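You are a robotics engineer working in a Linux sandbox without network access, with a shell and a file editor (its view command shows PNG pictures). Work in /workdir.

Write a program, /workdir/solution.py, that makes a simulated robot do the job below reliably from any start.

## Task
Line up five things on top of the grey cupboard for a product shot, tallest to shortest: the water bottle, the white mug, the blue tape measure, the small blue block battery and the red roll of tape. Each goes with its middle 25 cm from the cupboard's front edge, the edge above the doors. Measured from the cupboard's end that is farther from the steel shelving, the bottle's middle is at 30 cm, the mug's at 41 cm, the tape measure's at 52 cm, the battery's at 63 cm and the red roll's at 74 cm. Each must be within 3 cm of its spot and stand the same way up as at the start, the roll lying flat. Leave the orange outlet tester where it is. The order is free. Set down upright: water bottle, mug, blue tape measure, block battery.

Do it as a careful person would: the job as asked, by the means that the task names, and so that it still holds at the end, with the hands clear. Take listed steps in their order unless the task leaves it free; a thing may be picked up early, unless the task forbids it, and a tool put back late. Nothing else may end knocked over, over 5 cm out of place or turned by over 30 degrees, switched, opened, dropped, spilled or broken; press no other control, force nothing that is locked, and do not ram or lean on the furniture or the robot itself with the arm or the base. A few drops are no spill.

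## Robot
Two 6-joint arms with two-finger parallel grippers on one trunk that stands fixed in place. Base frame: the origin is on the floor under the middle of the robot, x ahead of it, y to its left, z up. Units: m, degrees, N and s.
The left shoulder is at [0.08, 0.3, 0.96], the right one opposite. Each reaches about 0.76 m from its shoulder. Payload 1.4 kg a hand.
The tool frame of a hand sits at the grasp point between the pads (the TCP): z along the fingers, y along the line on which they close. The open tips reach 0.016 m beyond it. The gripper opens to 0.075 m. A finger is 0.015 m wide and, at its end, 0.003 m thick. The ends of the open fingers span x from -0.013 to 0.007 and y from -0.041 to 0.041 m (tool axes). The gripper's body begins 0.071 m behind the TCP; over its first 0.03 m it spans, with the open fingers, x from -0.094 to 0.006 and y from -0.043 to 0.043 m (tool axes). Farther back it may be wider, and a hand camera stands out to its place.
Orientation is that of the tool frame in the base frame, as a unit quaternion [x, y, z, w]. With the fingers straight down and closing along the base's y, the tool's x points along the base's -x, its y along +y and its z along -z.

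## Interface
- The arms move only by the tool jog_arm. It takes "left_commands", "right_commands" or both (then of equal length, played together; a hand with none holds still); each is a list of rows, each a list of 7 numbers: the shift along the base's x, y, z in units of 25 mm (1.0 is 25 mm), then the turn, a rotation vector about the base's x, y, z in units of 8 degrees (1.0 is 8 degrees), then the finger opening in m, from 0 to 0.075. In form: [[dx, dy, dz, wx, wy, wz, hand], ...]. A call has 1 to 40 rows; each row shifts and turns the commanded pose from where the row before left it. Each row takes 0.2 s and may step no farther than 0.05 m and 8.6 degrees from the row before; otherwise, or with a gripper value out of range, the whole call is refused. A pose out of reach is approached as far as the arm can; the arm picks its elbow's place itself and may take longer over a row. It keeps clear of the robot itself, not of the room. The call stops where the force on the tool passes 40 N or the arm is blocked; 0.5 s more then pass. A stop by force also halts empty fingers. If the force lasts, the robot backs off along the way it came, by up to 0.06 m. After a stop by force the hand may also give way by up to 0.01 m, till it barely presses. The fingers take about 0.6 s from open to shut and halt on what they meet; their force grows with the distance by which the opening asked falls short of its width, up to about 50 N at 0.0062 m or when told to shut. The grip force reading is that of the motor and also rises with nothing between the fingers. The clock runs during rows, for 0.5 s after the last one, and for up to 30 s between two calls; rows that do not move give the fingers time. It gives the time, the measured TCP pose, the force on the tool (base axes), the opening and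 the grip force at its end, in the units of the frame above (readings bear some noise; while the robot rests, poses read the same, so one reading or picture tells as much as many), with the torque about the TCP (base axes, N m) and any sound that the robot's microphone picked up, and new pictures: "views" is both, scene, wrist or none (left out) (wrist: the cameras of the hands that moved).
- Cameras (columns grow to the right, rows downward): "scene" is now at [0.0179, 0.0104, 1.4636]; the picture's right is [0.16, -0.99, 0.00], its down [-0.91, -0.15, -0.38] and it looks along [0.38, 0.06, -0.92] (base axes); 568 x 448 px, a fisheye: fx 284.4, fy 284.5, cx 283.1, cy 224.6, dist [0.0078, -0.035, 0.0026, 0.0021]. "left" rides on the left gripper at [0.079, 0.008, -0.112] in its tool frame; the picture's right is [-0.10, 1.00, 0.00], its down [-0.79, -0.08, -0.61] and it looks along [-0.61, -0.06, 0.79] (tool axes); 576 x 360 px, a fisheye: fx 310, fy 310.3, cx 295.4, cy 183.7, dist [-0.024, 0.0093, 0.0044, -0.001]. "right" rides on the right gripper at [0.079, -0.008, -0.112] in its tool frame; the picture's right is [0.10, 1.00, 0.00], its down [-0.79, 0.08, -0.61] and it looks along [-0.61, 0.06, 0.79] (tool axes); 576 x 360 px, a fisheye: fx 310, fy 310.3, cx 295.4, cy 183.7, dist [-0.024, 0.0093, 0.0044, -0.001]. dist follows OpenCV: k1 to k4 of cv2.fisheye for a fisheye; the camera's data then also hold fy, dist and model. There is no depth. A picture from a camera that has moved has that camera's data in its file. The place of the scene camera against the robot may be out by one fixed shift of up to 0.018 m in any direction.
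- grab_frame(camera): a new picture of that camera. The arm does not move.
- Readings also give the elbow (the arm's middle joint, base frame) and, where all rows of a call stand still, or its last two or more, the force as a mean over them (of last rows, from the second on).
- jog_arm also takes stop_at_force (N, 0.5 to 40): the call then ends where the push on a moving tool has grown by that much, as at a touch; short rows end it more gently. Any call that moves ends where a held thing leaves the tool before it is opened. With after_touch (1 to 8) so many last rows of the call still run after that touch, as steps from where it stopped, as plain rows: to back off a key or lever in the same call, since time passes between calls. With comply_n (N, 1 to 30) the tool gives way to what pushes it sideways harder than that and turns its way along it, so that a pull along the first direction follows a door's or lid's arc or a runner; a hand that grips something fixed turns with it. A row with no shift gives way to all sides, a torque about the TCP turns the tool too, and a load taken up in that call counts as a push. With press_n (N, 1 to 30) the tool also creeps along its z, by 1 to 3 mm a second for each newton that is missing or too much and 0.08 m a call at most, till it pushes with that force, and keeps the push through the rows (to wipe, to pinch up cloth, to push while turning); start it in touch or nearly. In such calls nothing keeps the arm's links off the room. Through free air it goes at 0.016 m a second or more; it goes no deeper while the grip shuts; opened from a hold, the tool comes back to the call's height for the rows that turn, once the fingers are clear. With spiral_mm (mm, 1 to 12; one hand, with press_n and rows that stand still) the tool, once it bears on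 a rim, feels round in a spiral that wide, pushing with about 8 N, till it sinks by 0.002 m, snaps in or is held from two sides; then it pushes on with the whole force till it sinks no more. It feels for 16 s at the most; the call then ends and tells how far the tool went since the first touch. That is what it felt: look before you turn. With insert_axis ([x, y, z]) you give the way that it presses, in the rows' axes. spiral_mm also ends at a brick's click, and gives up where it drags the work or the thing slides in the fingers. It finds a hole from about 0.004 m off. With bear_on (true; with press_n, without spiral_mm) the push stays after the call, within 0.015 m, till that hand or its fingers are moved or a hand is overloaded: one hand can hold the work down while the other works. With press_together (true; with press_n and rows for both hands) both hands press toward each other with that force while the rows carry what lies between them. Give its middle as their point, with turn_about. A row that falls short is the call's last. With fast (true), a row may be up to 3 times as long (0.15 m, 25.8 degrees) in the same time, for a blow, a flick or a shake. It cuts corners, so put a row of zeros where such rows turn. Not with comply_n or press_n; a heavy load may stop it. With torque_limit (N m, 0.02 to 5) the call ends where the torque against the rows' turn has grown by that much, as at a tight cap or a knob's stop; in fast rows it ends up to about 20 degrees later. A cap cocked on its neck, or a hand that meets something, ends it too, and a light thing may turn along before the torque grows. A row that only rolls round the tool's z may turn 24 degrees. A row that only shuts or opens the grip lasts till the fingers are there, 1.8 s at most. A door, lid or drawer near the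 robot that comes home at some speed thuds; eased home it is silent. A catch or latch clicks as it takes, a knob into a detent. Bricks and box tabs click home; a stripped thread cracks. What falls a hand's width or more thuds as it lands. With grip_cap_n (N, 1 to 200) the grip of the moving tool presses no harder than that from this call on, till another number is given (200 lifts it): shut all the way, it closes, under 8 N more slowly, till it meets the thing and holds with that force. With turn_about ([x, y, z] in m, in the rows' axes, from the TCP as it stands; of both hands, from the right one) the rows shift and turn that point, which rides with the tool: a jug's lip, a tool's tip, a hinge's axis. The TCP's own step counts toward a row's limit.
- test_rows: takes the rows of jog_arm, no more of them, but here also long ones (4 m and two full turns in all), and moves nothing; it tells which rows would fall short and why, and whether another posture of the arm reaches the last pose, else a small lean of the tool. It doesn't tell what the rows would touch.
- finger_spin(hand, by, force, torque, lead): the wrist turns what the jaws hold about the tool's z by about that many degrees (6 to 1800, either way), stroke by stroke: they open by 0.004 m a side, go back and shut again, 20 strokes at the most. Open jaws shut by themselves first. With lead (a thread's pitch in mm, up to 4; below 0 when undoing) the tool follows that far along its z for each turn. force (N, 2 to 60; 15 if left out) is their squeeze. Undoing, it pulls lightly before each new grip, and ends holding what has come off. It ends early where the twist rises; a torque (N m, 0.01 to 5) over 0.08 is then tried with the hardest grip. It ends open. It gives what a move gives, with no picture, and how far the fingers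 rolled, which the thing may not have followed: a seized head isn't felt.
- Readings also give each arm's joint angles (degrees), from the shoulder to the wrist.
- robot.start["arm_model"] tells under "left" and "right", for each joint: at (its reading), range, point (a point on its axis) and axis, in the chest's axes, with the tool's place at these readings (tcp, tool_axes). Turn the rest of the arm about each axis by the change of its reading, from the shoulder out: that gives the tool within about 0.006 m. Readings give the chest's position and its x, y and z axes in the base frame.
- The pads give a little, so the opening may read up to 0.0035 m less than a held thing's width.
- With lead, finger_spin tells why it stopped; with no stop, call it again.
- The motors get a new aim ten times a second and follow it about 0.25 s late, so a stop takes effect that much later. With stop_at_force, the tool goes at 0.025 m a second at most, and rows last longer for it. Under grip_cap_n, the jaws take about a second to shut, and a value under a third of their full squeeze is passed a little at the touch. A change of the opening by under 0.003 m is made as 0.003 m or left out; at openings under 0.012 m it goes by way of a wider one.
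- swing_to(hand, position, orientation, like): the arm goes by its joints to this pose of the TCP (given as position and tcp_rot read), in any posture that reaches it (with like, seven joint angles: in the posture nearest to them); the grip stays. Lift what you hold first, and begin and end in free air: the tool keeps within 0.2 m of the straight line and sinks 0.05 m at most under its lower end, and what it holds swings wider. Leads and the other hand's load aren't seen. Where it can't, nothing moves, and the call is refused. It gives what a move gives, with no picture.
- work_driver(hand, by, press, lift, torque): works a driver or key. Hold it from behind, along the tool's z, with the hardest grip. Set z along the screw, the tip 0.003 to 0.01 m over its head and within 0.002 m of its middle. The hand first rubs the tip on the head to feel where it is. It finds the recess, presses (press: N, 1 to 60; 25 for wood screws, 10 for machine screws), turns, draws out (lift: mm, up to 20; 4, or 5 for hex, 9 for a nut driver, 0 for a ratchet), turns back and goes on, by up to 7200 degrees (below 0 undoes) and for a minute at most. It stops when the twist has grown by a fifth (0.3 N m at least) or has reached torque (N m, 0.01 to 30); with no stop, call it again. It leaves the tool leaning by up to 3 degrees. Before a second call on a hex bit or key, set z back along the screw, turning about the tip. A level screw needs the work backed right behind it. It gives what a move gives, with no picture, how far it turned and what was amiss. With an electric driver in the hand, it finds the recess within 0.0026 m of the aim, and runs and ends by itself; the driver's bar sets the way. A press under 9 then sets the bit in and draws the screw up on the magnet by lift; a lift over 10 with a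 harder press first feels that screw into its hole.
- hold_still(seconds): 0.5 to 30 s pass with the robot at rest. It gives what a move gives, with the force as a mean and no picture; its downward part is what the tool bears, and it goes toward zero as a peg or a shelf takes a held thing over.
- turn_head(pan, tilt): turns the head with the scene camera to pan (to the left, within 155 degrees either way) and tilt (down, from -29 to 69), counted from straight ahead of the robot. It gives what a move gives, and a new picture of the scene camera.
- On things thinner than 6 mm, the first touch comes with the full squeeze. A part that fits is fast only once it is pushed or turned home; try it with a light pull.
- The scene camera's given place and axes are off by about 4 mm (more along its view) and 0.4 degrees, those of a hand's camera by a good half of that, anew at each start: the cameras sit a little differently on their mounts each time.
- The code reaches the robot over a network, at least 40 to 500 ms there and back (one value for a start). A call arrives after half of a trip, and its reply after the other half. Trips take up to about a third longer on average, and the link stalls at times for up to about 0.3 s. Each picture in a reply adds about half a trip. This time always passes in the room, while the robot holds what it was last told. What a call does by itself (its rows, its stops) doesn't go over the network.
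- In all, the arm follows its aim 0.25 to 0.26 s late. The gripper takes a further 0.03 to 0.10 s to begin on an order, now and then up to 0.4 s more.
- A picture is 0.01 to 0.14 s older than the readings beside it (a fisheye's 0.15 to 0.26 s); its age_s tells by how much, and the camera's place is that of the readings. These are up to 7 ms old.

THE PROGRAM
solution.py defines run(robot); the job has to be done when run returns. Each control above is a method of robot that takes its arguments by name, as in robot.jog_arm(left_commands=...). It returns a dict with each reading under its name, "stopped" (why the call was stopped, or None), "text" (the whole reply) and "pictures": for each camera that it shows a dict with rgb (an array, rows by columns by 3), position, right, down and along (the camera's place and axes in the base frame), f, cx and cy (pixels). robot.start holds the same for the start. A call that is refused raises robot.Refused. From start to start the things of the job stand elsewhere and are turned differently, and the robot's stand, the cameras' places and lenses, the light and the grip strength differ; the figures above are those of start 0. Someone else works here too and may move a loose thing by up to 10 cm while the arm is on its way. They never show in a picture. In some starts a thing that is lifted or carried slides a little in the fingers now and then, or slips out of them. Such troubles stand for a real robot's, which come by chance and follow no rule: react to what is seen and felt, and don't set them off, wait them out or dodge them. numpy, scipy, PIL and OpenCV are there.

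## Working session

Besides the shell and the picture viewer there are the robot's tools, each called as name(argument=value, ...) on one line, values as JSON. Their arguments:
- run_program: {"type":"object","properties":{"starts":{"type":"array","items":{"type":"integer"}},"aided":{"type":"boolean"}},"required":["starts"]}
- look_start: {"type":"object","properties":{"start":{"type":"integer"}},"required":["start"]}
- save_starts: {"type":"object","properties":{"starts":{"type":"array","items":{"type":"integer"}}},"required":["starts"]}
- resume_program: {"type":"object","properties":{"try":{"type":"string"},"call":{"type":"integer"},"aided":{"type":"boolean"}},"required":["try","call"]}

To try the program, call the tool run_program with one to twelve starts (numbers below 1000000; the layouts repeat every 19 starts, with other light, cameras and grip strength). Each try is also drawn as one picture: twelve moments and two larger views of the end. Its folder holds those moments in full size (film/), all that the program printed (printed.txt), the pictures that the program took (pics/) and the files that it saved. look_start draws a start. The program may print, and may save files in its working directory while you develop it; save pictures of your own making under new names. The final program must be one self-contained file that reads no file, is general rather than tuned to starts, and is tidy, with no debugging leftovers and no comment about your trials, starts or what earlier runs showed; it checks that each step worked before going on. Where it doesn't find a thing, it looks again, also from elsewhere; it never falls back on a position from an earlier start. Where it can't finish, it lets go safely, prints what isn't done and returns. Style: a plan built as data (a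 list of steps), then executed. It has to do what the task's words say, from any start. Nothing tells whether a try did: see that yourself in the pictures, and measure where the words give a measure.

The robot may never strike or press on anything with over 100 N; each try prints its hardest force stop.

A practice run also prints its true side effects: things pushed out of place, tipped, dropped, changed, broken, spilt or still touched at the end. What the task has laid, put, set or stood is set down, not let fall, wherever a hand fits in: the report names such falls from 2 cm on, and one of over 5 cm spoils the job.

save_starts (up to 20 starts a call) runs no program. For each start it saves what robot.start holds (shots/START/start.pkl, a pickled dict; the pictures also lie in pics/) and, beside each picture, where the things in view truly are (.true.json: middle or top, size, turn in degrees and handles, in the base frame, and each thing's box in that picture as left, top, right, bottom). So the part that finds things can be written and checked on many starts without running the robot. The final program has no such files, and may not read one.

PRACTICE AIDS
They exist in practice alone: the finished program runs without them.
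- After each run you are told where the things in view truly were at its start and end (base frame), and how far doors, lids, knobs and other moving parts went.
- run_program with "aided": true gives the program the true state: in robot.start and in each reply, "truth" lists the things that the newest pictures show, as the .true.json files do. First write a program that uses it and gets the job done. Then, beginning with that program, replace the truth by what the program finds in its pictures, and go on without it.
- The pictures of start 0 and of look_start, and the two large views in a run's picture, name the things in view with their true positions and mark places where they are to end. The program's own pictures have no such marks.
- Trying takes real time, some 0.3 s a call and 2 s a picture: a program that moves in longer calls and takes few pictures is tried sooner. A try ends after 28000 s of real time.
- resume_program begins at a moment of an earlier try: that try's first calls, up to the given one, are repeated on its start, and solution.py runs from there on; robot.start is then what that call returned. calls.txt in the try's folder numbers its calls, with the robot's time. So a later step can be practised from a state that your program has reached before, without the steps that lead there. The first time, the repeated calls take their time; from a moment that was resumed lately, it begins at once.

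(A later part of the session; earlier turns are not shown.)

```bash
cd /workdir; cat src/00_head.py src/10_geometry.py src/20_things.py src/30_vision.py
```

```text
"""Line up five things on the cupboard, tallest to shortest.

The head camera maps the cupboard and the things on it.  A planner turns the map
into a list of steps, each of which takes one thing to one spot with one hand.  The
hand cameras tell where the hands truly are.  After every step the map is renewed,
and the plan is made afresh wherever the two no longer agree.

Units are metres and radians, in the robot's base frame.
"""
import heapq
import itertools
from dataclasses import dataclass

import cv2
import numpy as np
from scipy.sparse import csr_matrix
from scipy.sparse.csgraph import dijkstra
from scipy.spatial.transform import Rotation

DEG = np.pi / 180
UP = np.array([0.0, 0.0, 1.0])


# ---------------------------------------------------------------- geometry

def turn(axis, angle):
    """The rotation by an angle about the x, y or z axis (0, 1, 2)."""
    c, s = np.cos(angle), np.sin(angle)
    i, j = (axis + 1) % 3, (axis + 2) % 3
    rot = np.eye(3)
    rot[i, i], rot[i, j], rot[j, i], rot[j, j] = c, -s, s, c
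    return rot


def wrap(angle, period=2 * np.pi):
    return (angle + period / 2) % period - period / 2


@dataclass
class Frame:
    """A place and three axes (the columns of rot)."""
    pos: np.ndarray
    rot: np.ndarray

    def __matmul__(self, other):
        return Frame(self.pos + self.rot @ other.pos, self.rot @ other.rot)

    def __call__(self, points):
        return np.asarray(points) @ self.rot.T + self.pos

    def inverse(self):
        return Frame(-self.rot.T @ self.pos, self.rot.T)

    def shifted(self, shift):
        return Frame(self.pos + shift, self.rot)

    def moved(self, twist):
        """Shifted by twist[:3], and turned about its own origin by twist[3:]."""
        return Frame(self.pos + twist[:3], Rotation.from_rotvec(twist[3:]).as_matrix() @ self.rot)

    def twist_to(self, other):
        return np.r_[other.pos - self.pos, Rotation.from_matrix(other.rot @ self.rot.T).as_rotvec()]


def standing(pose):
    """The frame of something that stands on the cupboard at (x, y, yaw)."""
    return Frame(np.array([pose[0], pose[1], TOP]), turn(2, pose[2]))


def ring(radius, *heights, sides=24):
    a = np.arange(sides) * 2 * np.pi / sides
    return np.vstack([np.c_[radius * np.cos(a), radius * np.sin(a), np.full(sides, z)] for z in heights])


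def block(xs, ys, zs):
    return np.array(list(itertools.product(xs, ys, zs)), float)


def slab(profile, *ys):
    """An (x, z) profile, repeated at each y."""
    return np.array([[x, y, z] for x, z in profile for y in ys])


def arc(x, z, radius, start=0, end=360):
    return [(x + radius * np.cos(a), z + radius * np.sin(a)) for a in np.arange(start, end + 1, 15) * DEG]


# ---------------------------------------------------------------- what is in the room

TOP = 0.88                      # height of the cupboard
LENGTH, DEPTH = 1.0, 0.43       # of its top, whose frame is in the middle of the front edge
DOOR = 0.019                    # how far the doors stand out before that edge
RED, YELLOW, BLUE, DARK, EDGE, SEAM = range(6)      # what an outline shows as in a picture

CUPBOARD_LINES = [
    ((DEPTH, -LENGTH / 2, 0), (DEPTH, LENGTH / 2, 0), EDGE),
    ((0, LENGTH / 2, 0), (DEPTH, LENGTH / 2, 0), EDGE),
    ((0, -LENGTH / 2, 0), (DEPTH, -LENGTH / 2, 0), EDGE),
    ((-0.001, -LENGTH / 2, -0.002), (-0.001, LENGTH / 2, -0.002), SEAM),
    ((-DOOR, 0, -0.01), (-DOOR, 0, -0.3), SEAM),
]


@dataclass
class Mark:
    """A convex part of a thing whose outline can be seen; a flat one only from the side it faces."""
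    points: np.ndarray
    cue: int
    weight: float = 1.0
    facing: tuple = None


@dataclass
class Grasp:
    """How a thing is taken: where the grasp point goes, counted from the middle of its foot."""
    height: float
    pitches: tuple              # in degrees, the best first
    ways_in: tuple              # each a list of (back, up) from the grasp, the first far enough off for a look
    widths: tuple               # between the fingers, when they point along the thing's x or y; round things have one
    weight: float               # N
    ahead: float = 0.0
    aside: float = 0.0          # to the left or the right
    gap: float = 0.014          # at each finger, when open


@dataclass
class Kind:
    """The shape of a thing, about the middle of its foot."""
    marks: list
    solids: list                # convex bodies that make it up
    posts: list                 # upright cylinders (x, y, radius, height) that enclose it
    grasp: Grasp = None
    period: float = 0.0         # the turn after which its marks look the same; 0 if they are round
    middle: float = 0.0         # how far along its x the middle of the whole thing lies


CAP = ring(0.0145, 0.199, 0.2155)
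LABEL = ring(0.032, 0.0625, 0.110)
MUG = np.r_[ring(0.031, 0), ring(0.038, 0.008), ring(0.04, 0.0955)]
HANDLE = slab([(0.035, 0.02), (0.06, 0.035), (0.077, 0.06), (0.072, 0.082), (0.038, 0.088)], -0.006, 0.006)
DISC = arc(0.002, 0.0335, 0.026)
CASE = np.r_[slab([(-0.0305, 0), (0.036, 0)] + arc(0.002, 0.034, 0.032, 0, 180), -0.0148, 0.0148),
             slab(DISC, -0.0175, 0.0175)]
BATTERY = block((-0.012, 0.012), (-0.0078, 0.0078), (0.0005, 0.0435))
ROLL = ring(0.0302, 0, 0.019)
TESTER = block((-0.016, 0.016), (-0.025, 0.025), (0.001, 0.026))

SLANT, DIVE = ((0.06, 0.05), (0.025, 0.02)), ((0.02, 0.08), (0.012, 0.035))
KINDS = {
    'water bottle': Kind(
        [Mark(CAP, YELLOW, 2), Mark(LABEL, EDGE)], [ring(0.032, 0, 0.14), np.r_[ring(0.032, 0.14), CAP]],
        [(0, 0, 0.033, 0.17), (0, 0, 0.02, 0.216)],
        Grasp(0.203, (5, 0, -8), (((0.1, 0.005), (0.045, 0)),), (0.031,), 4.25, ahead=-0.002, gap=0.02)),
    'red roll': Kind(
        [Mark(ROLL, RED)], [ROLL], [(0, 0, 0.031, 0.019)],
        Grasp(0.018, (42, 39), (((0.06, 0.05), (0.03, 0.012), (0.018, 0.002)), ((0.025, 0.08), (0.02, 0.03), (0.012, 0.004))),
              (0.062,), 0.5, ahead=-0.007)),
    'outlet tester': Kind(
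        [Mark(TESTER, YELLOW)], [TESTER * [1.1, 1.8, 1.1]], [(0, y, 0.023, 0.028) for y in (-0.025, 0, 0.025)],
        period=np.pi),
    'tape measure': Kind(
        [Mark(CASE, DARK, 2)] + [Mark(slab(DISC, 0.0175 * s), BLUE, 0.5, (0, s, 0)) for s in (-1, 1)], [CASE],
        [(x, 0, 0.018, 0.067) for x in (-0.022, -0.007, 0.007, 0.022)],
        Grasp(0.046, (37, 33, 43), (SLANT, DIVE), (0.032,), 2.6), np.pi),
    'battery': Kind(
        [Mark(BATTERY, BLUE)], [BATTERY], [(x, 0, 0.012, 0.048) for x in (-0.005, 0.005)],
        Grasp(0.034, (39, 35, 45), (SLANT, DIVE), (0.018, 0.026), 0.45, ahead=-0.003), np.pi),
    'mug': Kind(
        [Mark(MUG, EDGE, 2), Mark(ring(0.036, 0.0955), EDGE, 1, (0, 0, 1))], [MUG, HANDLE],
        [(0, 0, 0.04, 0.096), (0.05, 0, 0.01, 0.09), (0.068, 0, 0.01, 0.09)],
        Grasp(0.088, (35, 32, 29), (((0.03, 0.06), (0.004, 0.028)),), (0.008,), 2.85, ahead=0.002, aside=0.0355),
        middle=0.011),
}
ROUND = {name for name, kind in KINDS.items() if not kind.period}

TOLERANCE = 0.03
FROM_FRONT = 0.25
FROM_END = {'water bottle': 0.30, 'mug': 0.41, 'tape measure': 0.52, 'battery': 0.63, 'red roll': 0.74}


def middle_of(name, pose):
    return standing(pose)([KINDS[name].middle, 0, 0])[:2]


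def spot_of(name, cupboard):
    """Where a thing belongs.  Seen from the doors, the shelving stands at the cupboard's right."""
    return standing(cupboard)([FROM_FRONT, LENGTH / 2 - FROM_END[name], 0])[:2]


def off_spot(name, poses):
    return np.linalg.norm(middle_of(name, poses[name]) - spot_of(name, poses['cupboard']))


# ---------------------------------------------------------------- seeing

CELL = 0.05                     # things are sought in squares of this size
MATCH = 0.45                    # the least agreement with a picture at which a thing counts as seen
HANDLE_YAWS = np.arange(-180, 180, 5) * DEG


def edge_fields(rgb):
    """For each cue, a picture of complex numbers: the strength and direction of its outlines.

    A colour's field points out of the coloured thing.  Plain edges and seams have no
    inside, so their direction is held as a double angle.
    """
    im = cv2.GaussianBlur(rgb.astype(np.float32), (0, 0), 0.8)
    most, least = im.max(2), im.min(2)
    grey = (most - least < 0.25 * most) & (least > 60) & (most < 240)
    if grey.any():
        im *= 140 / np.median(im[grey], axis=0)
    r, g, b = im.transpose(2, 0, 1)
    level = im.mean(2) + 25
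    light = np.log(level)

    def slope(cue, dx, dy):
        return cv2.Sobel(cue, cv2.CV_32F, dx, dy) / (8 if dx + dy == 1 else 4)

    def falling(cue):
        return -slope(cue, 1, 0) - 1j * slope(cue, 0, 1)

    colours = [(r - g - abs(g - b)) / level * 8, (np.minimum(r, g) - b) / level * 11,
               (b - r) / level * 12, np.log(r + 25) * -11]
    edge = falling(light * 45)
    xx, yy, xy = slope(light, 2, 0), slope(light, 0, 2), slope(light, 1, 1)
    seam = (xx - yy + 2j * xy) * 50 * (xx + yy > 0)
    return np.array([falling(c) for c in colours] + [edge ** 2 / (abs(edge) + 1e-6), seam], np.complex64)


@dataclass
class Outline:
    """Points on the outlines that a camera should see, one row each."""
    points: np.ndarray          # in the room
    normal: np.ndarray          # in the picture, outward, as a complex number
    cue: np.ndarray
    weight: np.ndarray
    owner: np.ndarray

    def __getitem__(self, rows):
        return Outline(*(column[rows] for column in vars(self).values()))

    @staticmethod
    def join(outlines):
        return Outline(*map(np.concatenate, zip(*(vars(o).values() for o in outlines))))

    def direction(self):
        return np.where(self.cue >= EDGE, self.normal ** 2, self.normal)


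class View:
    """A fisheye picture and where it was taken from.  Pixels are complex: column + i row."""

    def __init__(self, picture):
        axes = np.array([picture[k] for k in ('right', 'down', 'along')], float).T
        self.camera = Frame(np.array(picture['position'], float), Rotation.from_matrix(axes).as_matrix())
        self.lens = [picture[k] for k in ('f', 'fy', 'cx', 'cy', 'dist')]
        self.height, self.width = picture['rgb'].shape[:2]
        self.sharp = edge_fields(picture['rgb'])
        self.blurred = {0: self.sharp / np.sqrt(1 + abs(self.sharp) ** 2)}
        self.blind = cv2.dilate(np.uint8(cv2.blur(picture['rgb'].max(2), (9, 9)) < 9), np.ones((15, 15), np.uint8))

    def pixels(self, points):
        fx, fy, cx, cy, dist = self.lens
        local = (points - self.camera.pos) @ self.camera.rot
        off = np.hypot(local[..., 0], local[..., 1]) + 1e-12
        angle = np.minimum(np.arctan2(off, local[..., 2]), 1.5)
        bent = angle * np.polyval([*dist[::-1], 1], angle ** 2) / off
        return cx + fx * bent * local[..., 0] + 1j * (cy + fy * bent * local[..., 1])

    def pixel_slopes(self, points):
        """How each point's pixel moves with the point's x, y and z."""
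        return (self.pixels(points[:, None] + 1e-5 * np.eye(3)) - self.pixels(points)[:, None]) / 1e-5

    def camera_slopes(self, points):
        """How each point's pixel moves with a twist of the camera."""
        slopes = self.pixel_slopes(points)
        return -np.c_[slopes, np.cross(points - self.camera.pos, slopes)]

    def index(self, pixels):
        """Row and column of the nearest pixel, and whether that is inside the picture."""
        col, row = np.rint(pixels.real).astype(int), np.rint(pixels.imag).astype(int)
        inside = (col > 2) & (col < self.width - 3) & (row > 2) & (row < self.height - 3)
        return row * inside, col * inside, inside

    def paint(self, image, points, value, margin=0):
        """Fill the outline of a convex body."""
        if ((points - self.camera.pos) @ self.camera.rot[:, 2]).max() > 0:
            points = np.vstack([points, (points[:, None] + points[::1 + len(points) // 12]).reshape(-1, 3) / 2])
            px = self.pixels(points)
            hull = cv2.convexHull(np.rint(np.c_[px.real, px.imag]).astype(np.int32))
            cv2.fillConvexPoly(image, hull, value)
            if margin:
                cv2.polylines(image, [hull], True, value, 2 * margin)

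    def cover(self, poses):
        """For each pixel, how far off the nearest thing stands that it shows."""
        cover = np.full((self.height, self.width), np.inf, np.float32)
        for name in sorted(set(poses) & set(KINDS), key=lambda n: -self.range(poses[n])):
            for solid in KINDS[name].solids:
                self.paint(cover, standing(poses[name])(solid), float(self.range(poses[name])), 2)
        cover[self.blind > 0] = 0
        return cover

    def range(self, pose):
        return np.hypot(pose[..., 0] - self.camera.pos[0], pose[..., 1] - self.camera.pos[1])

    def trace(self, starts, ends, count, cue, weight, owner):
        """Points spread evenly over the picture of a chain of straight pieces."""
        lengths = abs(self.pixels(ends) - self.pixels(starts)) + 1e-9
        along = (np.arange(count) + 0.5) / count * lengths.sum()
        piece = np.searchsorted(np.cumsum(lengths), along)
        share = 1 - (np.cumsum(lengths)[piece] - along) / lengths[piece]
        step = (ends - starts)[piece]
        points = starts[piece] + share[:, None] * step
        tangent = self.pixels(points + 1e-3 * step) - self.pixels(points) + 1e-15
        return Outline(points, -1j * tangent / abs(tangent), np.full(count, cue),
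                       np.full(count, weight / count), np.full(count, owner, object))

    def silhouette(self, points, cue, weight, owner):
        px = self.pixels(points)
        hull = points[cv2.convexHull(np.float32(np.c_[px.real, px.imag]), returnPoints=False)[:, 0]]
        return self.trace(hull, np.roll(hull, -1, 0), 40, cue, weight, owner)

    def outline(self, name, frame):
        if name == 'cupboard':
            spans = [(frame([a]), frame([b]), np.linalg.norm(np.subtract(a, b)), cue) for a, b, cue in CUPBOARD_LINES]
            return Outline.join([self.trace(a, b, int(100 * size), cue, 2 * size, name) for a, b, size, cue in spans])
        parts = []
        for mark in KINDS[name].marks:
            points = frame(mark.points)
            sight = self.camera.pos - points.mean(0)
            if mark.facing is None or sight @ frame.rot @ mark.facing > 0.25 * np.linalg.norm(sight):
                part, bottom = self.silhouette(points, mark.cue, mark.weight, name), points[:, 2].min()
                parts.append(part if self.camera.pos[2] > bottom else part[part.points[:, 2] > bottom + 0.001])
        return Outline.join(parts)

    def visible(self, poses):
        """The outlines of the cupboard and the things, less what is hidden."""
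        cover, parts = self.cover(poses), []
        for name, pose in poses.items():
            outline = self.outline(name, standing(pose))
            row, col, inside = self.index(self.pixels(outline.points))
            limit = np.inf if name == 'cupboard' else self.range(pose) - 1e-4
            parts.append(outline[inside & (cover[row, col] >= limit)])
        return Outline.join(parts)

    def evidence(self, outline, pixels, blur=0):
        """From -1 to 1: how well the picture agrees with each point of an outline put at these pixels."""
        if blur not in self.blurred:
            self.blurred[blur] = np.array([cv2.GaussianBlur(f.real, (0, 0), blur) + 1j * cv2.GaussianBlur(f.imag, (0, 0), blur)
                                           for f in self.blurred[0] * (self.blind == 0)], np.complex64)
        row, col, inside = self.index(pixels)
        return (self.blurred[blur][outline.cue, row, col] * outline.direction().conj()).real * inside

    def grain(self, outline):
        """How exactly each point can be expected, in pixels: to one of them, or to a millimetre."""
        return np.maximum(1, 0.001 * self.lens[0] / np.linalg.norm(outline.points - self.camera.pos, axis=1))

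    def nearest_edges(self, outline, reach):
        """For each point of an outline, how many grains out along its normal the picture has it, and how clearly."""
        steps = np.arange(-reach - 1, reach + 1.01, 0.5)
        px = self.pixels(outline.points)[:, None] + (outline.normal * self.grain(outline))[:, None] * steps
        cols = np.float32(px.real)
        rows = np.float32(px.imag.clip(0, self.height - 1) + outline.cue[:, None] * self.height)
        found = cv2.remap(self.sharp.view(np.float32).reshape(-1, self.width, 2), cols, rows, cv2.INTER_CUBIC)
        profile = (found.view(np.complex64)[..., 0] * outline.direction().conj()[:, None]).real
        before, here, after = profile[:, :-4], profile[:, 2:-2], profile[:, 4:]
        peak = (here >= profile[:, 1:-3]) & (here >= profile[:, 3:-1]) & (here > 0)
        clear = peak * here / np.sqrt(1 + here ** 2)
        best = np.arange(len(px)), np.argmax(clear * np.exp(-0.5 * (steps[2:-2] / reach) ** 2), 1)
        fraction = (after - before)[best] / 2 / np.maximum((2 * here - before - after)[best], 1e-6)
        return steps[2:-2][best[1]] + fraction.clip(-0.5, 0.5), clear[best]

    def matches(self, outline):
        """From 0 to 1: how well the picture bears out each point of an outline."""
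        if len(outline.points) == 0:
            return np.zeros(0)
        off, clear = self.nearest_edges(outline, 2)
        return clear * np.exp(-0.5 * (off / 1.5) ** 2)

    def agreement(self, poses):
        """For each thing: the share of its outline that is in sight, and how well that part is matched."""
        seen, result = self.visible(poses), {}
        for name, pose in poses.items():
            part = seen[seen.owner == name]
            if len(part.points) < 4:
                result[name] = 0.0, 0.0
                continue
            result[name] = (part.weight.sum() / self.outline(name, standing(pose)).weight.sum(),
                            np.average(self.matches(part), weights=part.weight))
        return result

    def align(self, poses, spread, blurs=(8, 5, 3, 2, 1)):
        """Move the camera, within a covariance, to where the picture roughly fits the map."""
        random = np.random.default_rng(0)
        origin, doubt, scatter = self.camera, np.linalg.inv(spread), spread
        for blur in blurs:
            outline = self.visible(poses)
            twists = random.multivariate_normal(np.zeros(6), scatter, 3000)
            px = self.pixels(outline.points) + twists @ self.camera_slopes(outline.points).T
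            away = twists + origin.twist_to(self.camera)
            score = (self.evidence(outline, px, blur) @ outline.weight * max(1, blur / 1.5)
                     - 0.03 * np.einsum('ij,jk,ik->i', away, doubt, away))
            best = twists[np.argsort(-score)[:40]]
            self.camera = self.camera.moved(best[:10].mean(0))
            scatter = 1.5 * np.cov(best.T) + 0.02 * scatter

    def fit(self, poses, freedom, origin, spread, reaches=(4, 3, 2, 2)):
        """Fit the camera and the things' poses to the picture.

        freedom gives the standard deviations (x, y, yaw) of the things that may move, and spread the
        covariance of the camera about origin.  Returns the poses and the covariance of the camera.
        """
        names, now = list(freedom), dict(poses)
        prior = np.diag(np.r_[np.zeros(6), [1 / s ** 2 for n in names for s in freedom[n]]])
        prior[:6, :6] = np.linalg.inv(spread)
        information = prior
        for reach in reaches:
            outline = self.visible(now)
            if len(outline.points) == 0:
                break
            off, clear = self.nearest_edges(outline, reach)
            slopes = (self.camera_slopes(outline.points) * (outline.normal.conj() / self.grain(outline))[:, None]).real
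            columns = [slopes]
            for name in names:
                spin = np.cross(UP, outline.points - standing(now[name]).pos) * (name not in ROUND)
                own = np.c_[-slopes[:, :2], -(slopes[:, :3] * spin).sum(1)]
                columns.append(own * (outline.owner == name)[:, None])
            slopes = np.hstack(columns)
            away = np.concatenate([origin.twist_to(self.camera)] + [now[n] - poses[n] for n in names])
            step = np.zeros(len(prior))
            for _ in range(4):
                weight = 30 * outline.weight * clear ** 2 / (1 + ((off - slopes @ step) / (0.35 * reach)) ** 2) ** 2
                information = prior + slopes.T * weight @ slopes
                step = np.linalg.solve(information, slopes.T * weight @ off - prior @ away)
            self.camera = self.camera.moved(step[:6])
            for name, change in zip(names, step[6:].reshape(-1, 3)):
                now[name] = now[name] + change
        return now, np.linalg.inv(information)[:6, :6]

    def search(self, name, cells, yaws, others, step=0.004, blur=0):
        """The best score and pose of a thing in the square cells with these middles, given the others."""
        ticks = np.arange(-CELL / 2, CELL / 2, step)
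        shifts = block(ticks, ticks, [0])
        cover, best = self.cover(others), (-np.inf, None)
        for middle, yaw in itertools.product(cells, yaws):
            poses = np.r_[middle, yaw] + shifts
            outline = self.outline(name, standing(np.r_[middle, yaw]))
            px = self.pixels(outline.points) + shifts @ self.pixel_slopes(outline.points).T
            row, col, inside = self.index(px)
            shown = inside & (cover[row, col] > self.range(poses)[:, None])
            score = (self.evidence(outline, px, blur) * shown) @ outline.weight / (
                0.75 * shown @ outline.weight + 0.25 * outline.weight.sum())
            for other in set(others) & set(KINDS):
                score[np.hypot(*(poses - others[other])[:, :2].T) < girth(name) + girth(other) - 0.008] = -1
            if score.max() > best[0]:
                best = score.max(), poses[score.argmax()]
        return best

    def find_cupboard(self):
        """The cupboard's pose, or None.  Levels the camera and sets its height by it."""
        cells = block(np.arange(0.35, 0.61, CELL), np.arange(-0.4, 0.41, CELL), [0])[:, :2]
        pose = self.search('cupboard', cells, np.arange(-9, 10, 3) * DEG, {}, step=0.0125, blur=3)[1]
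        origin, spread = self.camera, np.diag(np.r_[1e-4, 1e-4, 0.012, 0.6 * DEG, 0.6 * DEG, 1e-4] ** 2)
        poses = self.fit({'cupboard': pose}, {'cupboard': (0.05, 0.05, 0.1)}, origin, spread, (8, 6, 4, 3, 2, 2))[0]
        return poses['cupboard'] if self.agreement(poses)['cupboard'][1] > 0.65 else None

    def refine(self, name, poses, shift=0.01, spin=0.5):
        """The poses with one thing fitted closely to the picture; the camera stays."""
        return self.fit(poses, {name: (shift, shift, spin)}, self.camera, 1e-10 * np.eye(6))[0]

    def find(self, name, others):
        """Where a thing stands on the cupboard, or None."""
        cells = standing(others['cupboard'])(
            block(np.arange(0.01, DEPTH, CELL), np.arange(CELL / 2 - LENGTH / 2, LENGTH / 2, CELL), [0]))[:, :2]
        period = KINDS[name].period
        score, pose = self.search(name, cells, np.arange(0, period or 1e-9, 30 * DEG), others)
        if period:
            score, pose = self.search(name, [pose[:2]], np.arange(0, period, 10 * DEG), others, step=0.002)
        poses = self.refine(name, {**others, name: pose})
        share, match = self.agreement(poses)[name]
        return poses[name] if score > 0.3 and share > 0.25 and match > MATCH else None

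    def handle_votes(self, poses):
        """For each of HANDLE_YAWS: how much the picture speaks for the mug's handle pointing that way."""
        place, votes = poses['mug'][:2], []
        cover = self.cover({n: p for n, p in poses.items() if n != 'mug'})
        body = np.zeros_like(self.blind)
        self.paint(body, standing(poses['mug'])(MUG), 1)
        cover[body > 0] = np.minimum(cover[body > 0], self.range(place))
        cover[cv2.morphologyEx(body, cv2.MORPH_GRADIENT, np.ones((7, 7), np.uint8)) > 0] = 0    # the body's own edge
        for yaw in HANDLE_YAWS:
            outline = self.silhouette(standing([*place, yaw])(HANDLE), EDGE, 1, 'mug')
            row, col, inside = self.index(self.pixels(outline.points))
            part = outline[inside & (cover[row, col] > self.range(outline.points))
                           & (np.linalg.norm(outline.points[:, :2] - place, axis=1) > 0.048)]
            votes.append((self.matches(part) - 0.4) @ part.weight)
        return np.array(votes)


def girth(name):
    """How near to its middle another thing can come."""
    return np.abs(KINDS[name].solids[0][:, :2]).max(0).min()
```

```bash
cd /workdir; cat src/40_kinematics.py src/50_arm.py
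```

```text
# ---------------------------------------------------------------- the arms' build

SIDES = {'left': 1, 'right': -1}
OFFSET, UPPER_ARM, FOREARM, WRIST = 0.02, 0.264, 0.2522, 0.074
FLANGE = np.array([0.044, 0, 0.1663])               # from the wrist to the grasp point, in tool axes
JOINT_RANGE = np.array([(-100, -80, 0, -68, -80, -110), (100, 110, 152, 95, 80, 110)]) * DEG
WIDEST = 0.075

# A finger in tool axes, with y counted outward from its pad.
FINGER = np.array([(0.004, 0.001, 0.016), (0.005, 0.006, 0), (-0.004, 0, 0.016), (-0.018, 0, 0), (0.006, 0, -0.052),
                   (0.006, 0.024, -0.058), (-0.005, 0.034, -0.062), (-0.06, 0, -0.06), (-0.06, 0.02, -0.062)])


def stance_frame(stance):
    """The tool's frame for (x, y, z, yaw, pitch): fingers pointing along yaw, pitch below the level.

    They close level, and the hand's camera hangs under them.  Takes rows of stances too.
    """
    stance = np.asarray(stance, float)
    yaw, pitch = stance[..., 3], stance[..., 4]
    along = np.stack([np.cos(pitch) * np.cos(yaw), np.cos(pitch) * np.sin(yaw), -np.sin(pitch)], -1)
    across = np.stack([-np.sin(yaw), np.cos(yaw), 0 * yaw], -1)
    return Frame(stance[..., :3], np.stack([np.cross(across, along), across, along], -1))


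def shoulder(side):
    return np.array([0.06, 0.3 * SIDES[side], 0.96])


def forward(side, joints):
    """The tool's frame, and a point on each joint's axis and that axis."""
    rot, point, points, axes = np.eye(3), shoulder(side), [], []
    links = [(2, (OFFSET, 0, 0)), (1, (0, 0, UPPER_ARM)), (1, (0, 0, FOREARM)), (1, (0, 0, WRIST)), (0, (0, 0, 0))]
    for angle, (axis, link) in zip(joints, links):
        points.append(point)
        axes.append(rot[:, axis])
        rot = rot @ turn(axis, angle)
        point = point + rot @ link
    rot = rot @ turn(2, joints[5])
    return Frame(point + rot @ FLANGE, rot), np.array(points + [point]), np.array(axes + [rot[:, 2]])


def inverse(side, tool):
    """The joints that put the tool there, and how much farther the arm could stretch.  Takes rows too."""
    x, y, z = np.moveaxis(tool.pos - tool.rot @ FLANGE - shoulder(side), -1, 0)
    swing = np.arctan2(y, x)
    axes = np.moveaxis(tool.rot, (-2, -1), (0, 1))
    ahead, across = axes[0] * np.cos(swing) + axes[1] * np.sin(swing), axes[1] * np.cos(swing) - axes[0] * np.sin(swing)
    lean = np.arctan2(ahead[2], axes[2, 2]) % (2 * np.pi)
    out, up = np.hypot(x, y) - OFFSET - WRIST * np.sin(lean), z - WRIST * np.cos(lean)
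    span = np.hypot(out, up)
    elbow = np.arccos(np.clip((span ** 2 - UPPER_ARM ** 2 - FOREARM ** 2) / (2 * UPPER_ARM * FOREARM), -1, 1))
    lift = np.arctan2(out, up) - np.arctan2(FOREARM * np.sin(elbow), UPPER_ARM + FOREARM * np.cos(elbow))
    under = ahead * np.cos(lean) - axes[2] * np.sin(lean)
    joints = [swing, lift, elbow, lean - lift - elbow, -np.arcsin(across[2]), np.arctan2(-under[1], under[0])]
    return np.stack(joints, -1), UPPER_ARM + FOREARM - span


def holding_torques(side, joints, weight, centre):
    """What each joint bears for a weight that hangs at this point of the tool."""
    tool, points, axes = forward(side, joints)
    return weight * np.cross(axes, tool(centre) - points)[:, 2]


def fingers(opening):
    return [(FINGER + [0, opening / 2, 0]) * [1, s, 1] for s in (1, -1)]


def tool_reading(reply, side):
    return Frame(np.array(reply[side + '_position'], float), Rotation.from_quat(reply[side + '_tcp_rot']).as_matrix())


def hand_view(reply, side):
    """The picture of a hand's camera with that hand blanked out, and where the camera sits on the tool."""
    view, tool = View(reply['pictures'][side]), tool_reading(reply, side)
    palm = [block((-0.094, 0.006), (y, y + 0.01), (-0.08, -0.058)) for y in np.arange(-0.06, 0.06, 0.01)]
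    for body in fingers(reply[side + '_gripper_width']) + palm:
        view.paint(view.blind, tool(body), 1, 5)
    return view, tool.inverse() @ view.camera


# ---------------------------------------------------------------- moving an arm

ROW_TIME, MOST_ROWS = 0.2, 40


class Trouble(Exception):
    """A step cannot go on as planned."""


@dataclass
class Load:
    weight: float = 0.0
    centre: tuple = (0, 0, 0)   # in tool axes


GIVE = 1 / np.array([75, 75, 100, 10, 10, 10])      # of each joint under a load, per N m
UNREAD_GIVE = 0.1 * GIVE                            # on top of that, and beyond what the motor reads


def load_torques(side, joints, load):
    return holding_torques(side, joints, load.weight, load.centre)


class Calibration:
    """Where a hand truly is when its joints read so and so: a Kalman filter fed by the hand's pictures.

    The state holds the joints' offsets, the wrist's bending under the hand, a twist of
    the whole arm about its shoulder, and a twist of the camera on its mount.
    """
    SPREAD = np.r_[np.array([0.35, 0.35, 0.35, 2.2, 2.2, 2.2, 4, 4, 4]) * DEG,
                   [0.011] * 3, [0.5 * DEG] * 3, [0.0022] * 3, [0.25 * DEG] * 3]
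    DRIFT = np.r_[[0.04 * DEG] * 6, np.zeros(3), [0.0007] * 3, np.zeros(9)]
    PLAY = np.diag(np.r_[[0.0008] * 3, [0.15 * DEG] * 3] ** 2)

    def __init__(self, side):
        self.side, self.state, self.cov = side, np.zeros(len(self.SPREAD)), np.diag(self.SPREAD ** 2)

    def tool(self, joints, load, state=None):
        offset, bending, base, _ = np.split(self.state if state is None else state, [6, 9, 15])
        bent = joints + offset - UNREAD_GIVE * load_torques(self.side, joints, load)
        bent[3:] += bending * holding_torques(self.side, joints, 1, (0, 0, -0.1))[3:]
        pivot = Frame(shoulder(self.side), np.eye(3))
        return pivot.moved(base) @ pivot.inverse() @ forward(self.side, bent)[0]

    def joints_for(self, goal, load):
        wanted = inverse(self.side, goal.shifted(-self.base_shift()))[0]
        joints = wanted - self.state[:6]
        for _ in range(3):
            joints = joints + wanted - inverse(self.side, self.tool(joints, load).shifted(-self.base_shift()))[0]
        return joints

    def base_shift(self):
        return self.state[9:12]

    def expect(self, joints, mount):
        """The empty hand's camera: its frame, its covariance, and how it depends on the state."""
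        def camera(state):
            return self.tool(joints, Load(), state) @ mount.moved(state[-6:])
        frame = camera(self.state)
        slopes = np.array([frame.twist_to(camera(self.state + 1e-5 * e)) / 1e-5 for e in np.eye(len(self.state))]).T
        return frame, slopes @ self.cov @ slopes.T + self.PLAY, slopes

    def learn(self, slopes, spread, twist, spread_after):
        gain = self.cov @ slopes.T @ np.linalg.inv(spread)
        self.state = self.state + gain @ twist
        self.cov = self.cov - gain @ (spread - spread_after) @ gain.T + np.diag(self.DRIFT ** 2)


class Lag:
    """How far each soft joint trails its command: by its give, and by a bias and a friction that are learnt."""
    FRICTION = np.array([0.2, 0, 0, 0.31, 0.27, 0.27]) * DEG
    FRICTION_PER_TORQUE = 0.13 * DEG
    HAND = Load(12, (-0.044, 0, -0.14))

    def __init__(self, side):
        self.side = side
        self.state = np.r_[np.zeros(6), np.ones(6)]
        self.cov = np.diag(np.r_[[0.2 * DEG] * 6, [0.25] * 6] ** 2)

    def terms(self, joints, heading, load):
        torques = load_torques(self.side, joints, load) + load_torques(self.side, joints, self.HAND)
        return np.c_[np.eye(6), np.diag(heading * (self.FRICTION + self.FRICTION_PER_TORQUE * abs(torques)))]

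    def command(self, joints, heading, load):
        """The tool frame to ask for, so that the joints come to rest at these angles."""
        lag = self.terms(joints, heading, load) @ self.state + GIVE * load_torques(self.side, joints, load)
        return forward(self.side, joints + lag)[0]

    def learn(self, joints, heading, command):
        terms = self.terms(joints, heading, Load())
        self.cov = self.cov + np.diag(np.r_[[0.08 * DEG] * 6, [0.04] * 6] ** 2)
        gain = self.cov @ terms.T @ np.linalg.inv(terms @ self.cov @ terms.T + (0.18 * DEG) ** 2 * np.eye(6))
        self.state = self.state + gain @ (inverse(self.side, command)[0] - joints - terms @ self.state)
        self.cov = self.cov - gain @ terms @ self.cov


def resample(path, shares):
    """Stances at these shares of a path's length; a radian of turn counts as 0.2 m."""
    along = path_lengths(path)
    return np.stack([np.interp(np.asarray(shares) * along[-1], along, c) for c in np.transpose(path)], -1)


def path_lengths(path):
    return np.r_[0, np.cumsum(np.linalg.norm(np.diff(path, axis=0) * [1, 1, 1, 0.2, 0.2], axis=1) + 1e-9)]


def rows_for(path, speed):
    return int(np.ceil(max(3, path_lengths(path)[-1] / speed / ROW_TIME + 1)))


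class Arm:
    """Takes a hand through true stances, allowing for its calibration and its lag."""

    def __init__(self, robot, side):
        self.robot, self.side = robot, side
        self.calibration, self.lag = Calibration(side), Lag(side)
        self.reply = robot.start
        self.command = tool_reading(robot.start, side)
        self.command_known = True       # a stop resets the command to a pose that no reading tells
        self.heading = np.zeros(6)      # from -1 to 1: the way each joint last went
        self.opening = WIDEST
        self.aim = self.stance()
        self.failed_grips = []

    def joints(self):
        return inverse(self.side, tool_reading(self.reply, self.side))[0]

    def tool(self):
        return self.calibration.tool(self.joints(), Load())

    def stance(self):
        tool = self.tool()
        across, along = tool.rot[:, 1], tool.rot[:, 2]
        yaw = np.arctan2(-across[0], across[1])
        return np.r_[tool.pos, yaw, np.arctan2(-along[2], along[:2] @ [np.cos(yaw), np.sin(yaw)])]

    def width(self):
        return self.reply[self.side + '_gripper_width']

    def send(self, commands, openings, views='none'):
        """Play commanded tool frames, one row each; frames too far apart get rows between them."""
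        rows, frames = [], []
        for before, frame, opening in zip([self.command] + commands, commands, openings):
            twist = before.twist_to(frame)
            parts = int(1 + max(np.linalg.norm(twist[:3]) / 0.048, np.linalg.norm(twist[3:]) / (8.3 * DEG)))
            rows += [[*map(float, twist / parts / ([0.025] * 3 + [8 * DEG] * 3)), float(opening)]] * parts
            frames += [before.moved(twist * (k + 1) / parts) for k in range(parts)]
        while rows:
            now, rows = rows[:MOST_ROWS], rows[MOST_ROWS:]
            self.reply = self.robot.jog_arm(**{self.side + '_commands': now}, views='none' if rows else views)
            self.command, self.opening, frames = frames[len(now) - 1], now[-1][6], frames[MOST_ROWS:]
            if self.reply['stopped']:
                self.command, self.command_known = tool_reading(self.reply, self.side), False
                self.aim, self.heading = self.stance(), np.zeros(6)
                raise Trouble(f"the {self.side} arm: {self.reply['stopped']}")

    def play(self, legs, centre=(0, 0, 0), opening=None, views='none'):
        """Go through legs (path, rows, weight), each smoothly from rest to rest.

        Over a leg the hand comes to bear its weight, which hangs at centre in tool axes.
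        """
        previous, borne, commands = self.joints(), 0.0, []
        for path, count, weight in legs:
            path = np.vstack([self.aim, path])
            shares = 0.5 - 0.5 * np.cos(np.pi * np.arange(1, count + 1) / count)
            for share, stance in zip(shares, resample(path, shares)):
                load = Load(borne + share * (weight - borne), centre)
                joints = self.calibration.joints_for(stance_frame(stance), load)
                self.heading = np.clip(self.heading + (joints - previous) / (0.12 * DEG), -1, 1)
                commands.append(self.lag.command(joints, self.heading, load))
                previous = joints
            self.aim, borne = path[-1], weight
        openings = np.linspace(self.opening, self.opening if opening is None else opening, len(commands))
        self.send(commands + commands[-1:], [*openings, openings[-1]], views)

    def follow(self, path, speed=0.08, opening=None, views='none'):
        """Take the empty hand along a path through free air, and learn its lag."""
        self.play([(path, rows_for(np.vstack([self.aim, path]), speed), 0)], opening=opening, views=views)
        if self.command_known:
            self.lag.learn(self.joints(), self.heading, self.command)
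        else:
            self.command, self.command_known = self.lag.command(self.joints(), self.heading, Load()), True

    def convey(self, path, load):
        """Take over a load at the start of a path, lift it, carry it, and hand it back to the cupboard at the end.

        All in one call: one that ends with the soft joints wound up by a load may be stopped as blocked.
        """
        taking, lifting = int(2 + load.weight), rows_for(path[:2], 0.03)
        carrying = min(rows_for(path[1:-1], 0.06), MOST_ROWS - 1 - 2 * (taking + lifting))
        self.play([(path[0], taking, load.weight), (path[1], lifting, load.weight), (path[2:-1], carrying, load.weight),
                   (path[-1], lifting, load.weight), (path[-1] - [0, 0, 0.002, 0, 0], taking, 0)], load.centre)

    def settle(self, tolerance, tries):
        """Correct the stance until the hand is within a tolerance of its aim."""
        for _ in range(tries):
            if self.miss() > tolerance:
                self.follow([self.aim])

    def miss(self):
        return np.linalg.norm(self.tool().pos - self.aim[:3])

    def work_fingers(self, openings):
        self.send([self.command] * len(openings), openings)

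    def relax(self):
        """Let the command rest where the hand is, so that it presses on nothing."""
        self.aim, self.heading = self.stance(), np.zeros(6)
        self.send([self.lag.command(self.joints(), self.heading, Load())] * 2, [self.opening] * 2)
```

```bash
cd /workdir; cat src/60_plan.py
```

```text
# ---------------------------------------------------------------- planning

CLOSE_ENOUGH = 0.017            # from its spot, as seen, for a thing to count as placed
LIFTS = (0.016, 0.032)          # things are carried low, and come to no harm if they slip out
YAWS = np.arange(-70, 71, 10) * DEG
SHELVING = [(x, -LENGTH / 2 - 0.07, 0.05, 1.0) for x in np.arange(-0.05, DEPTH, 0.05)]


@dataclass
class Step:
    """One hand takes one thing to a new pose.  The paths are rows of stances."""
    name: str
    side: str
    start: np.ndarray
    end: np.ndarray
    width: float
    reach: np.ndarray           # from rest to the first look at the thing
    way_in: np.ndarray          # on to the grasp
    carry: np.ndarray           # from the grasp to the release
    way_out: np.ndarray         # and back to rest
    cost: float


def rest_stance(side):
    return np.array([0.24, 0.43 * SIDES[side], 1.05, 32 * DEG * SIDES[side], 45 * DEG])


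def opening_for(name, width):
    return min(WIDEST, width + 2 * KINDS[name].grasp.gap)


def posts_of(poses):
    """The upright cylinders (x, y, radius, top) that a hand has to keep clear of."""
    rows = []
    for name, pose in poses.items():
        posts = np.array(SHELVING if name == 'cupboard' else KINDS[name].posts, float)
        rows.append(np.c_[standing(pose)(posts[:, :3])[:, :2], posts[:, 2], TOP + posts[:, 3]])
    return np.vstack(rows)


def hand_balls(opening):
    """Balls (x, y, z, radius) in tool axes that enclose the hand with its camera."""
    finger = [(0.002, 0.001, 0.014, 0.003), (0, 0.002, 0, 0.005), (-0.002, 0.005, -0.017, 0.008),
              (-0.005, 0.011, -0.036, 0.011), (-0.006, 0.02, -0.056, 0.013), (-0.04, 0.01, -0.05, 0.018)]
    balls = [(x, s * (y + opening / 2), z, r) for x, y, z, r in finger for s in (-1, 1)]
    balls += [(x, y, -0.08, 0.02) for x in (-0.014, -0.06) for y in (-0.033, 0, 0.033)]
    balls += [(x, 0, z, 0.04) for x, z in [(-0.044, -0.125), (-0.044, -0.166), (-0.105, -0.166), (-0.1, -0.21), (-0.044, -0.22)]]
    return np.array(balls + [(0.02, 0, -0.105, 0.012), (0.046, 0, -0.108, 0.012), (0.079, 0, -0.112, 0.02)])


def risk(clearance, reserve):
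    """What a pose costs for coming near to things, or to the limit of the arm's reach."""
    cost = (0.012 / np.maximum(clearance, 1e-4)) ** 2 + (0.008 / np.maximum(reserve + 0.002, 1e-4)) ** 2
    return np.where((clearance > 0.003) & (reserve > 0.002), cost, np.inf)


class StepPlanner:
    """Finds the safest way for one hand to move one thing, with all else standing still."""

    def __init__(self, name, poses, arm):
        self.name, self.pose, self.side = name, poses[name], arm.side
        self.base_shift, self.failed_grips = arm.calibration.base_shift(), arm.failed_grips
        self.grasp = KINDS[name].grasp
        self.others = posts_of({n: p for n, p in poses.items() if n != name})

    def risks(self, stances, balls, posts, held=()):
        """The risk of each stance.  held are the carried posts (ahead, left, radius, down to their foot)."""
        tool = stance_frame(stances)
        joints, reserve = inverse(self.side, tool.shifted(-self.base_shift))
        reserve[((joints < JOINT_RANGE[0]) | (joints > JOINT_RANGE[1])).any(1)] = 0
        clearance = np.full(len(stances), 0.2)
        usable = reserve > 0
        if not usable.any():
            return risk(clearance, reserve)
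        pos, rot, heading = tool.pos[usable], tool.rot[usable], np.exp(1j * stances[usable, 3])
        probes = [(pos + rot @ ball[:3], ball[3]) for ball in balls]
        wrist = pos - rot @ FLANGE
        probes += [(wrist + share * (shoulder(self.side) + 0.1 * UP - wrist), 0.05) for share in (0.2, 0.35, 0.5)]
        probes = [(p[:, 0] + 1j * p[:, 1], radius, p[:, 2] - radius) for p, radius in probes]
        probes += [(pos[:, 0] + 1j * pos[:, 1] + heading * (ahead + 1j * left), radius, pos[:, 2] - down)
                   for ahead, left, radius, down in held]
        least = clearance[usable]
        for place, radius, bottom in probes:
            near = posts[posts[:, 3] > bottom.min() - 0.04]
            if len(near):
                beside = abs(place - (near[:, :1] + 1j * near[:, 1:2])) - radius - near[:, 2:3]
                least = np.minimum(least, np.maximum(beside, bottom - near[:, 3:]).min(0))
        clearance[usable] = least
        return risk(clearance, reserve)

    def path_risk(self, path, *obstacles):
        count = int(path_lengths(path)[-1] / 0.008) + 2
        return self.risks(resample(path, np.linspace(0, 1, count)), *obstacles).max()

    def stance_at(self, pose, yaw, pitch, aside):
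        place = standing([*pose[:2], yaw])([self.grasp.ahead, aside, self.grasp.height])
        return np.r_[place, yaw, pitch]

    def access(self, stance, pose, width):
        """The safest way between rest and a grasp of the thing at pose: its risk, the reach and the way in."""
        balls, ahead = hand_balls(opening_for(self.name, width)), np.r_[np.cos(stance[3]), np.sin(stance[3]), 0, 0, 0]
        everything, best = np.r_[self.others, posts_of({self.name: pose})], (np.inf, None, None)
        for rank, way in enumerate(self.grasp.ways_in):
            way_in = np.array([stance - back * ahead + [0, 0, up, 0, 0] for back, up in way] + [stance])
            near = 0.3 * rank + self.path_risk(way_in, balls, self.others)
            for height in (1.03, 1.16):
                if near <= best[0]:
                    above = np.r_[way_in[0, :2], max(height, way_in[0, 2]), stance[3:]]
                    gate = above - ahead * np.clip((above[0] - 0.4) / ahead[0], 0, 0.12)
                    gate[0] = min(gate[0], 0.4)
                    reach = np.array([rest_stance(self.side), gate, above, way_in[0]])
                    cost = near + 0.5 * self.path_risk(reach, balls, everything)
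                    best = (cost, reach, way_in) if cost < best[0] or best[1] is None else best
        return best

    def best_accesses(self, options, width_of, count=3):
        """Of options (cost, stance, pose), the few with the safest access, as (cost, option, reach, way in)."""
        stances = np.array([o[1] for o in options])
        widest = hand_balls(opening_for(self.name, max(self.grasp.widths)))
        first = np.array([o[0] for o in options]) + self.risks(stances, widest, self.others)
        found = []
        for index in np.argsort(first)[:3 * count]:
            if np.isfinite(first[index]) and (len(found) < count or first[index] < found[count - 1][0]):
                cost, stance, pose = options[index]
                danger, reach, way_in = self.access(stance, pose, width_of(stance))
                if np.isfinite(danger):
                    found = sorted(found + [(cost + danger, pose, reach, way_in)], key=lambda f: f[0])
        return found[:count]

    def awkward(self, stance):
        """What a grasp costs for bending the wrist aside, and for being like one that has failed."""
        out = stance[:2] - shoulder(self.side)[:2]
        like = sum(np.exp(-np.sum(((stance - grip) / [0.02, 0.02, 0.02, 0.2, 0.2]) ** 2)) for grip in self.failed_grips)
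        return 0.4 * (stance[3] - np.arctan2(out[1], out[0])) ** 2 + like

    def faces(self, yaw):
        """The width that the fingers meet at this yaw, and how far the hand is off square with it."""
        widths = self.grasp.widths
        if not KINDS[self.name].period:
            return widths[0], 0.0
        skew = wrap(yaw - self.pose[2], np.pi / len(widths))
        return widths[int(round((yaw - skew - self.pose[2]) / (np.pi / 2))) % 2 % len(widths)], skew

    def picks(self, pitch, aside):
        options = []
        for yaw in YAWS + wrap(self.pose[2], 10 * DEG):
            stance, skew = self.stance_at(self.pose, yaw, pitch, aside), self.faces(yaw)[1]
            if abs(skew) < 25 * DEG:
                options.append((self.awkward(stance) + 0.6 * (skew / (10 * DEG)) ** 2, stance, self.pose))
        return self.best_accesses(options, lambda stance: self.faces(stance[3])[0]) if options else []

    def places(self, grip, aside, spot):
        width, skew = self.faces(grip[3])
        options = []
        for yaw, short in itertools.product(YAWS, (0, 0.005, 0.01)):
            pose = np.array([0, 0, self.pose[2] + skew + yaw - grip[3]])
            pose[:2] = spot - middle_of(self.name, pose) - [short, 0]
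            stance = self.stance_at(pose, yaw, grip[4], aside)
            cost = self.awkward(stance) + 0.1 * (yaw - grip[3]) ** 2 + 0.5 * (short / 0.01) ** 2
            options.append((cost, stance, pose))
        return self.best_accesses(options, lambda stance: width)

    def route(self, grip, release, lift, bound):
        """The safest low path from the grasp to the release, and its risk, if that can be under a bound."""
        width, skew = self.faces(grip[3])
        posts = posts_of({self.name: self.pose + [0, 0, skew]})
        place = (posts[:, 0] - grip[0] + 1j * (posts[:, 1] - grip[1])) * np.exp(-1j * grip[3])
        held = np.c_[place.real, place.imag, posts[:, 2], np.full(len(posts), self.grasp.height)]
        obstacles = hand_balls(width), self.others, held
        ends = np.array([grip, release]) + [0, 0, lift, 0, 0]
        least = self.risks(np.r_[ends, [release]], *obstacles).max()
        if least >= bound:
            return np.inf, None
        best = self.path_risk(ends, *obstacles), ends
        if best[0] > least + 0.25:
            detour = self.detour(ends, obstacles)
            if detour is not None:
                best = min(best, (self.path_risk(detour, *obstacles) + 0.1, detour), key=lambda b: b[0])
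        return max(best[0], least), np.vstack([grip, best[1], release])

    def detour(self, ends, obstacles, cell=0.012):
        """The cheapest way between two stances over a grid of x, y and yaw, smoothed."""
        axes = [np.arange(0.46, 0.76, cell), np.arange(ends[:, 1].min() - 0.13, ends[:, 1].max() + 0.13, cell),
                [ends[0, 2]], np.arange(ends[:, 3].min() - 30 * DEG, ends[:, 3].max() + 35 * DEG, 10 * DEG), [ends[0, 4]]]
        grid = np.stack(np.meshgrid(*axes, indexing='ij'), -1)[:, :, 0, :, 0]
        nodes, number = grid.reshape(-1, 5), np.arange(grid[..., 0].size).reshape(grid.shape[:3])
        cost = 0.3 + np.minimum(self.risks(nodes, *obstacles), 50) ** 2
        links = [(number[:-1], number[1:]), (number[:, :-1], number[:, 1:]), (number[..., :-1], number[..., 1:]),
                 (number[:-1, :-1], number[1:, 1:]), (number[:-1, 1:], number[1:, :-1])]
        a, b = (np.concatenate([link[k].ravel() for link in links]) for k in (0, 1))
        scale = [1, 1, 1, 0.1, 0]
        graph = csr_matrix(((cost[a] + cost[b]) * np.linalg.norm((nodes[a] - nodes[b]) * scale, axis=1), (a, b)),
                           (len(nodes),) * 2)
        first, node = (np.argmin(np.linalg.norm((nodes - end) * scale, axis=1) + 1e-4 * np.sqrt(cost)) for end in ends)
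        before, path = dijkstra(graph, False, first, return_predecessors=True)[1], [ends[1]]
        while node >= 0:
            path, node = [nodes[node]] + path, before[node]
        path = np.array([ends[0]] + path)
        for _ in range(4):
            path[1:-1] = (path[:-2] + 2 * path[1:-1] + path[2:]) / 4
        return path

    def step_to(self, spot, bound):
        """The cheapest step that brings the thing's middle to a spot, if it costs less than a bound."""
        candidates = []
        for (rank, pitch), aside in itertools.product(enumerate(self.grasp.pitches), {self.grasp.aside, -self.grasp.aside}):
            for pick in self.picks(pitch * DEG, aside):
                if not candidates or pick[0] + 0.2 * rank < min(c[0] for c in candidates) + 0.5:
                    candidates += [(0.2 * rank + pick[0] + place[0], pick, place)
                                   for place in self.places(pick[3][-1], aside, spot)]
        step = None
        for cost, (_, _, reach, way_in), (_, end, back, way_out) in sorted(candidates, key=lambda c: c[0])[:5]:
            for rank, lift in enumerate(LIFTS):
                danger, carry = self.route(way_in[-1], way_out[-1], lift, bound - cost - 0.5 * rank)
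                if cost + danger + 0.5 * rank < bound:
                    step = Step(self.name, self.side, self.pose, end, self.faces(way_in[-1, 3])[0], reach, way_in,
                                carry, np.r_[back, way_out][::-1], cost + danger + 0.5 * rank)
                    bound = step.cost - 0.2
        return step


def plan_step(name, spot, poses, arms):
    step = None
    for arm in sorted(arms, key=lambda a: np.linalg.norm(shoulder(a.side)[:2] - (spot + poses[name][:2]) / 2)):
        step = StepPlanner(name, poses, arm).step_to(spot, step.cost if step else 40) or step
    return step


def waiting_spots(name, poses, count=2):
    """Places where a thing would be in nobody's way for a while."""
    cupboard = standing(poses['cupboard'])
    spots = cupboard(block(np.arange(0.05, 0.26, 0.025), np.arange(-0.42, 0.43, 0.02), [0]))[:, :2]
    busy = [p[:2] for n, p in poses.items() if n in KINDS and n != name]
    for other in set(FROM_END) - {name}:
        if other in poses and off_spot(other, poses) > CLOSE_ENOUGH:
            for end in (poses[other][:2], spot_of(other, poses['cupboard'])):
                busy += [end - [back, 0] for back in (0, 0.07, 0.14)]
    room = np.linalg.norm(spots[:, None] - busy, axis=2).min(1) if busy else np.ones(len(spots))
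    reach = np.min([np.linalg.norm(spots - shoulder(s)[:2], axis=1) for s in SIDES], 0)
    score = np.minimum(room, 0.11) - 0.15 * np.linalg.norm(spots - poses[name][:2], axis=1) - (reach > 0.64)
    chosen = []
    for _ in range(count):
        chosen.append(spots[score.argmax()])
        score[np.linalg.norm(spots - chosen[-1], axis=1) < 0.1] = -2
    return chosen


def make_plan(poses, names, arms, effort=90):
    """A list of steps that brings the named things to their spots, or as many of them as it can.

    Best-first search over the order.  A thing may be put aside first, but only once.
    """
    def offer(cost, poses, steps):
        left = [n for n in names if off_spot(n, poses) > CLOSE_ENOUGH]
        reached.append((len(left), cost, steps))
        if not left:
            heapq.heappush(queue, (cost, next(tick), cost, poses, steps, None, None))
        for name in left:
            moves = [(0, spot_of(name, poses['cupboard']))]
            if len(left) > 1 and all(step.name != name for step in steps):
                moves += [(3 + k, spot) for k, spot in enumerate(waiting_spots(name, poses))]
            for extra, spot in moves:
                heapq.heappush(queue, (cost + extra + 3 * len(left), next(tick), cost, poses, steps, name, spot))

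    queue, reached, tick, known = [], [], itertools.count(), {}
    offer(0, poses, [])
    while queue and effort:
        _, _, cost, poses, steps, name, spot = heapq.heappop(queue)
        if name is None:
            return steps
        key = name, spot.round(3).tobytes(), np.round([middle_of(n, poses[n]) / 0.03 for n in names]).tobytes()
        if key not in known:
            known[key], effort = True, effort - 1
            step = plan_step(name, spot, poses, arms)
            if step:
                offer(cost + 1 + step.cost, {**poses, name: step.end}, steps + [step])
    return min(reached, key=lambda r: r[:2])[2]
```

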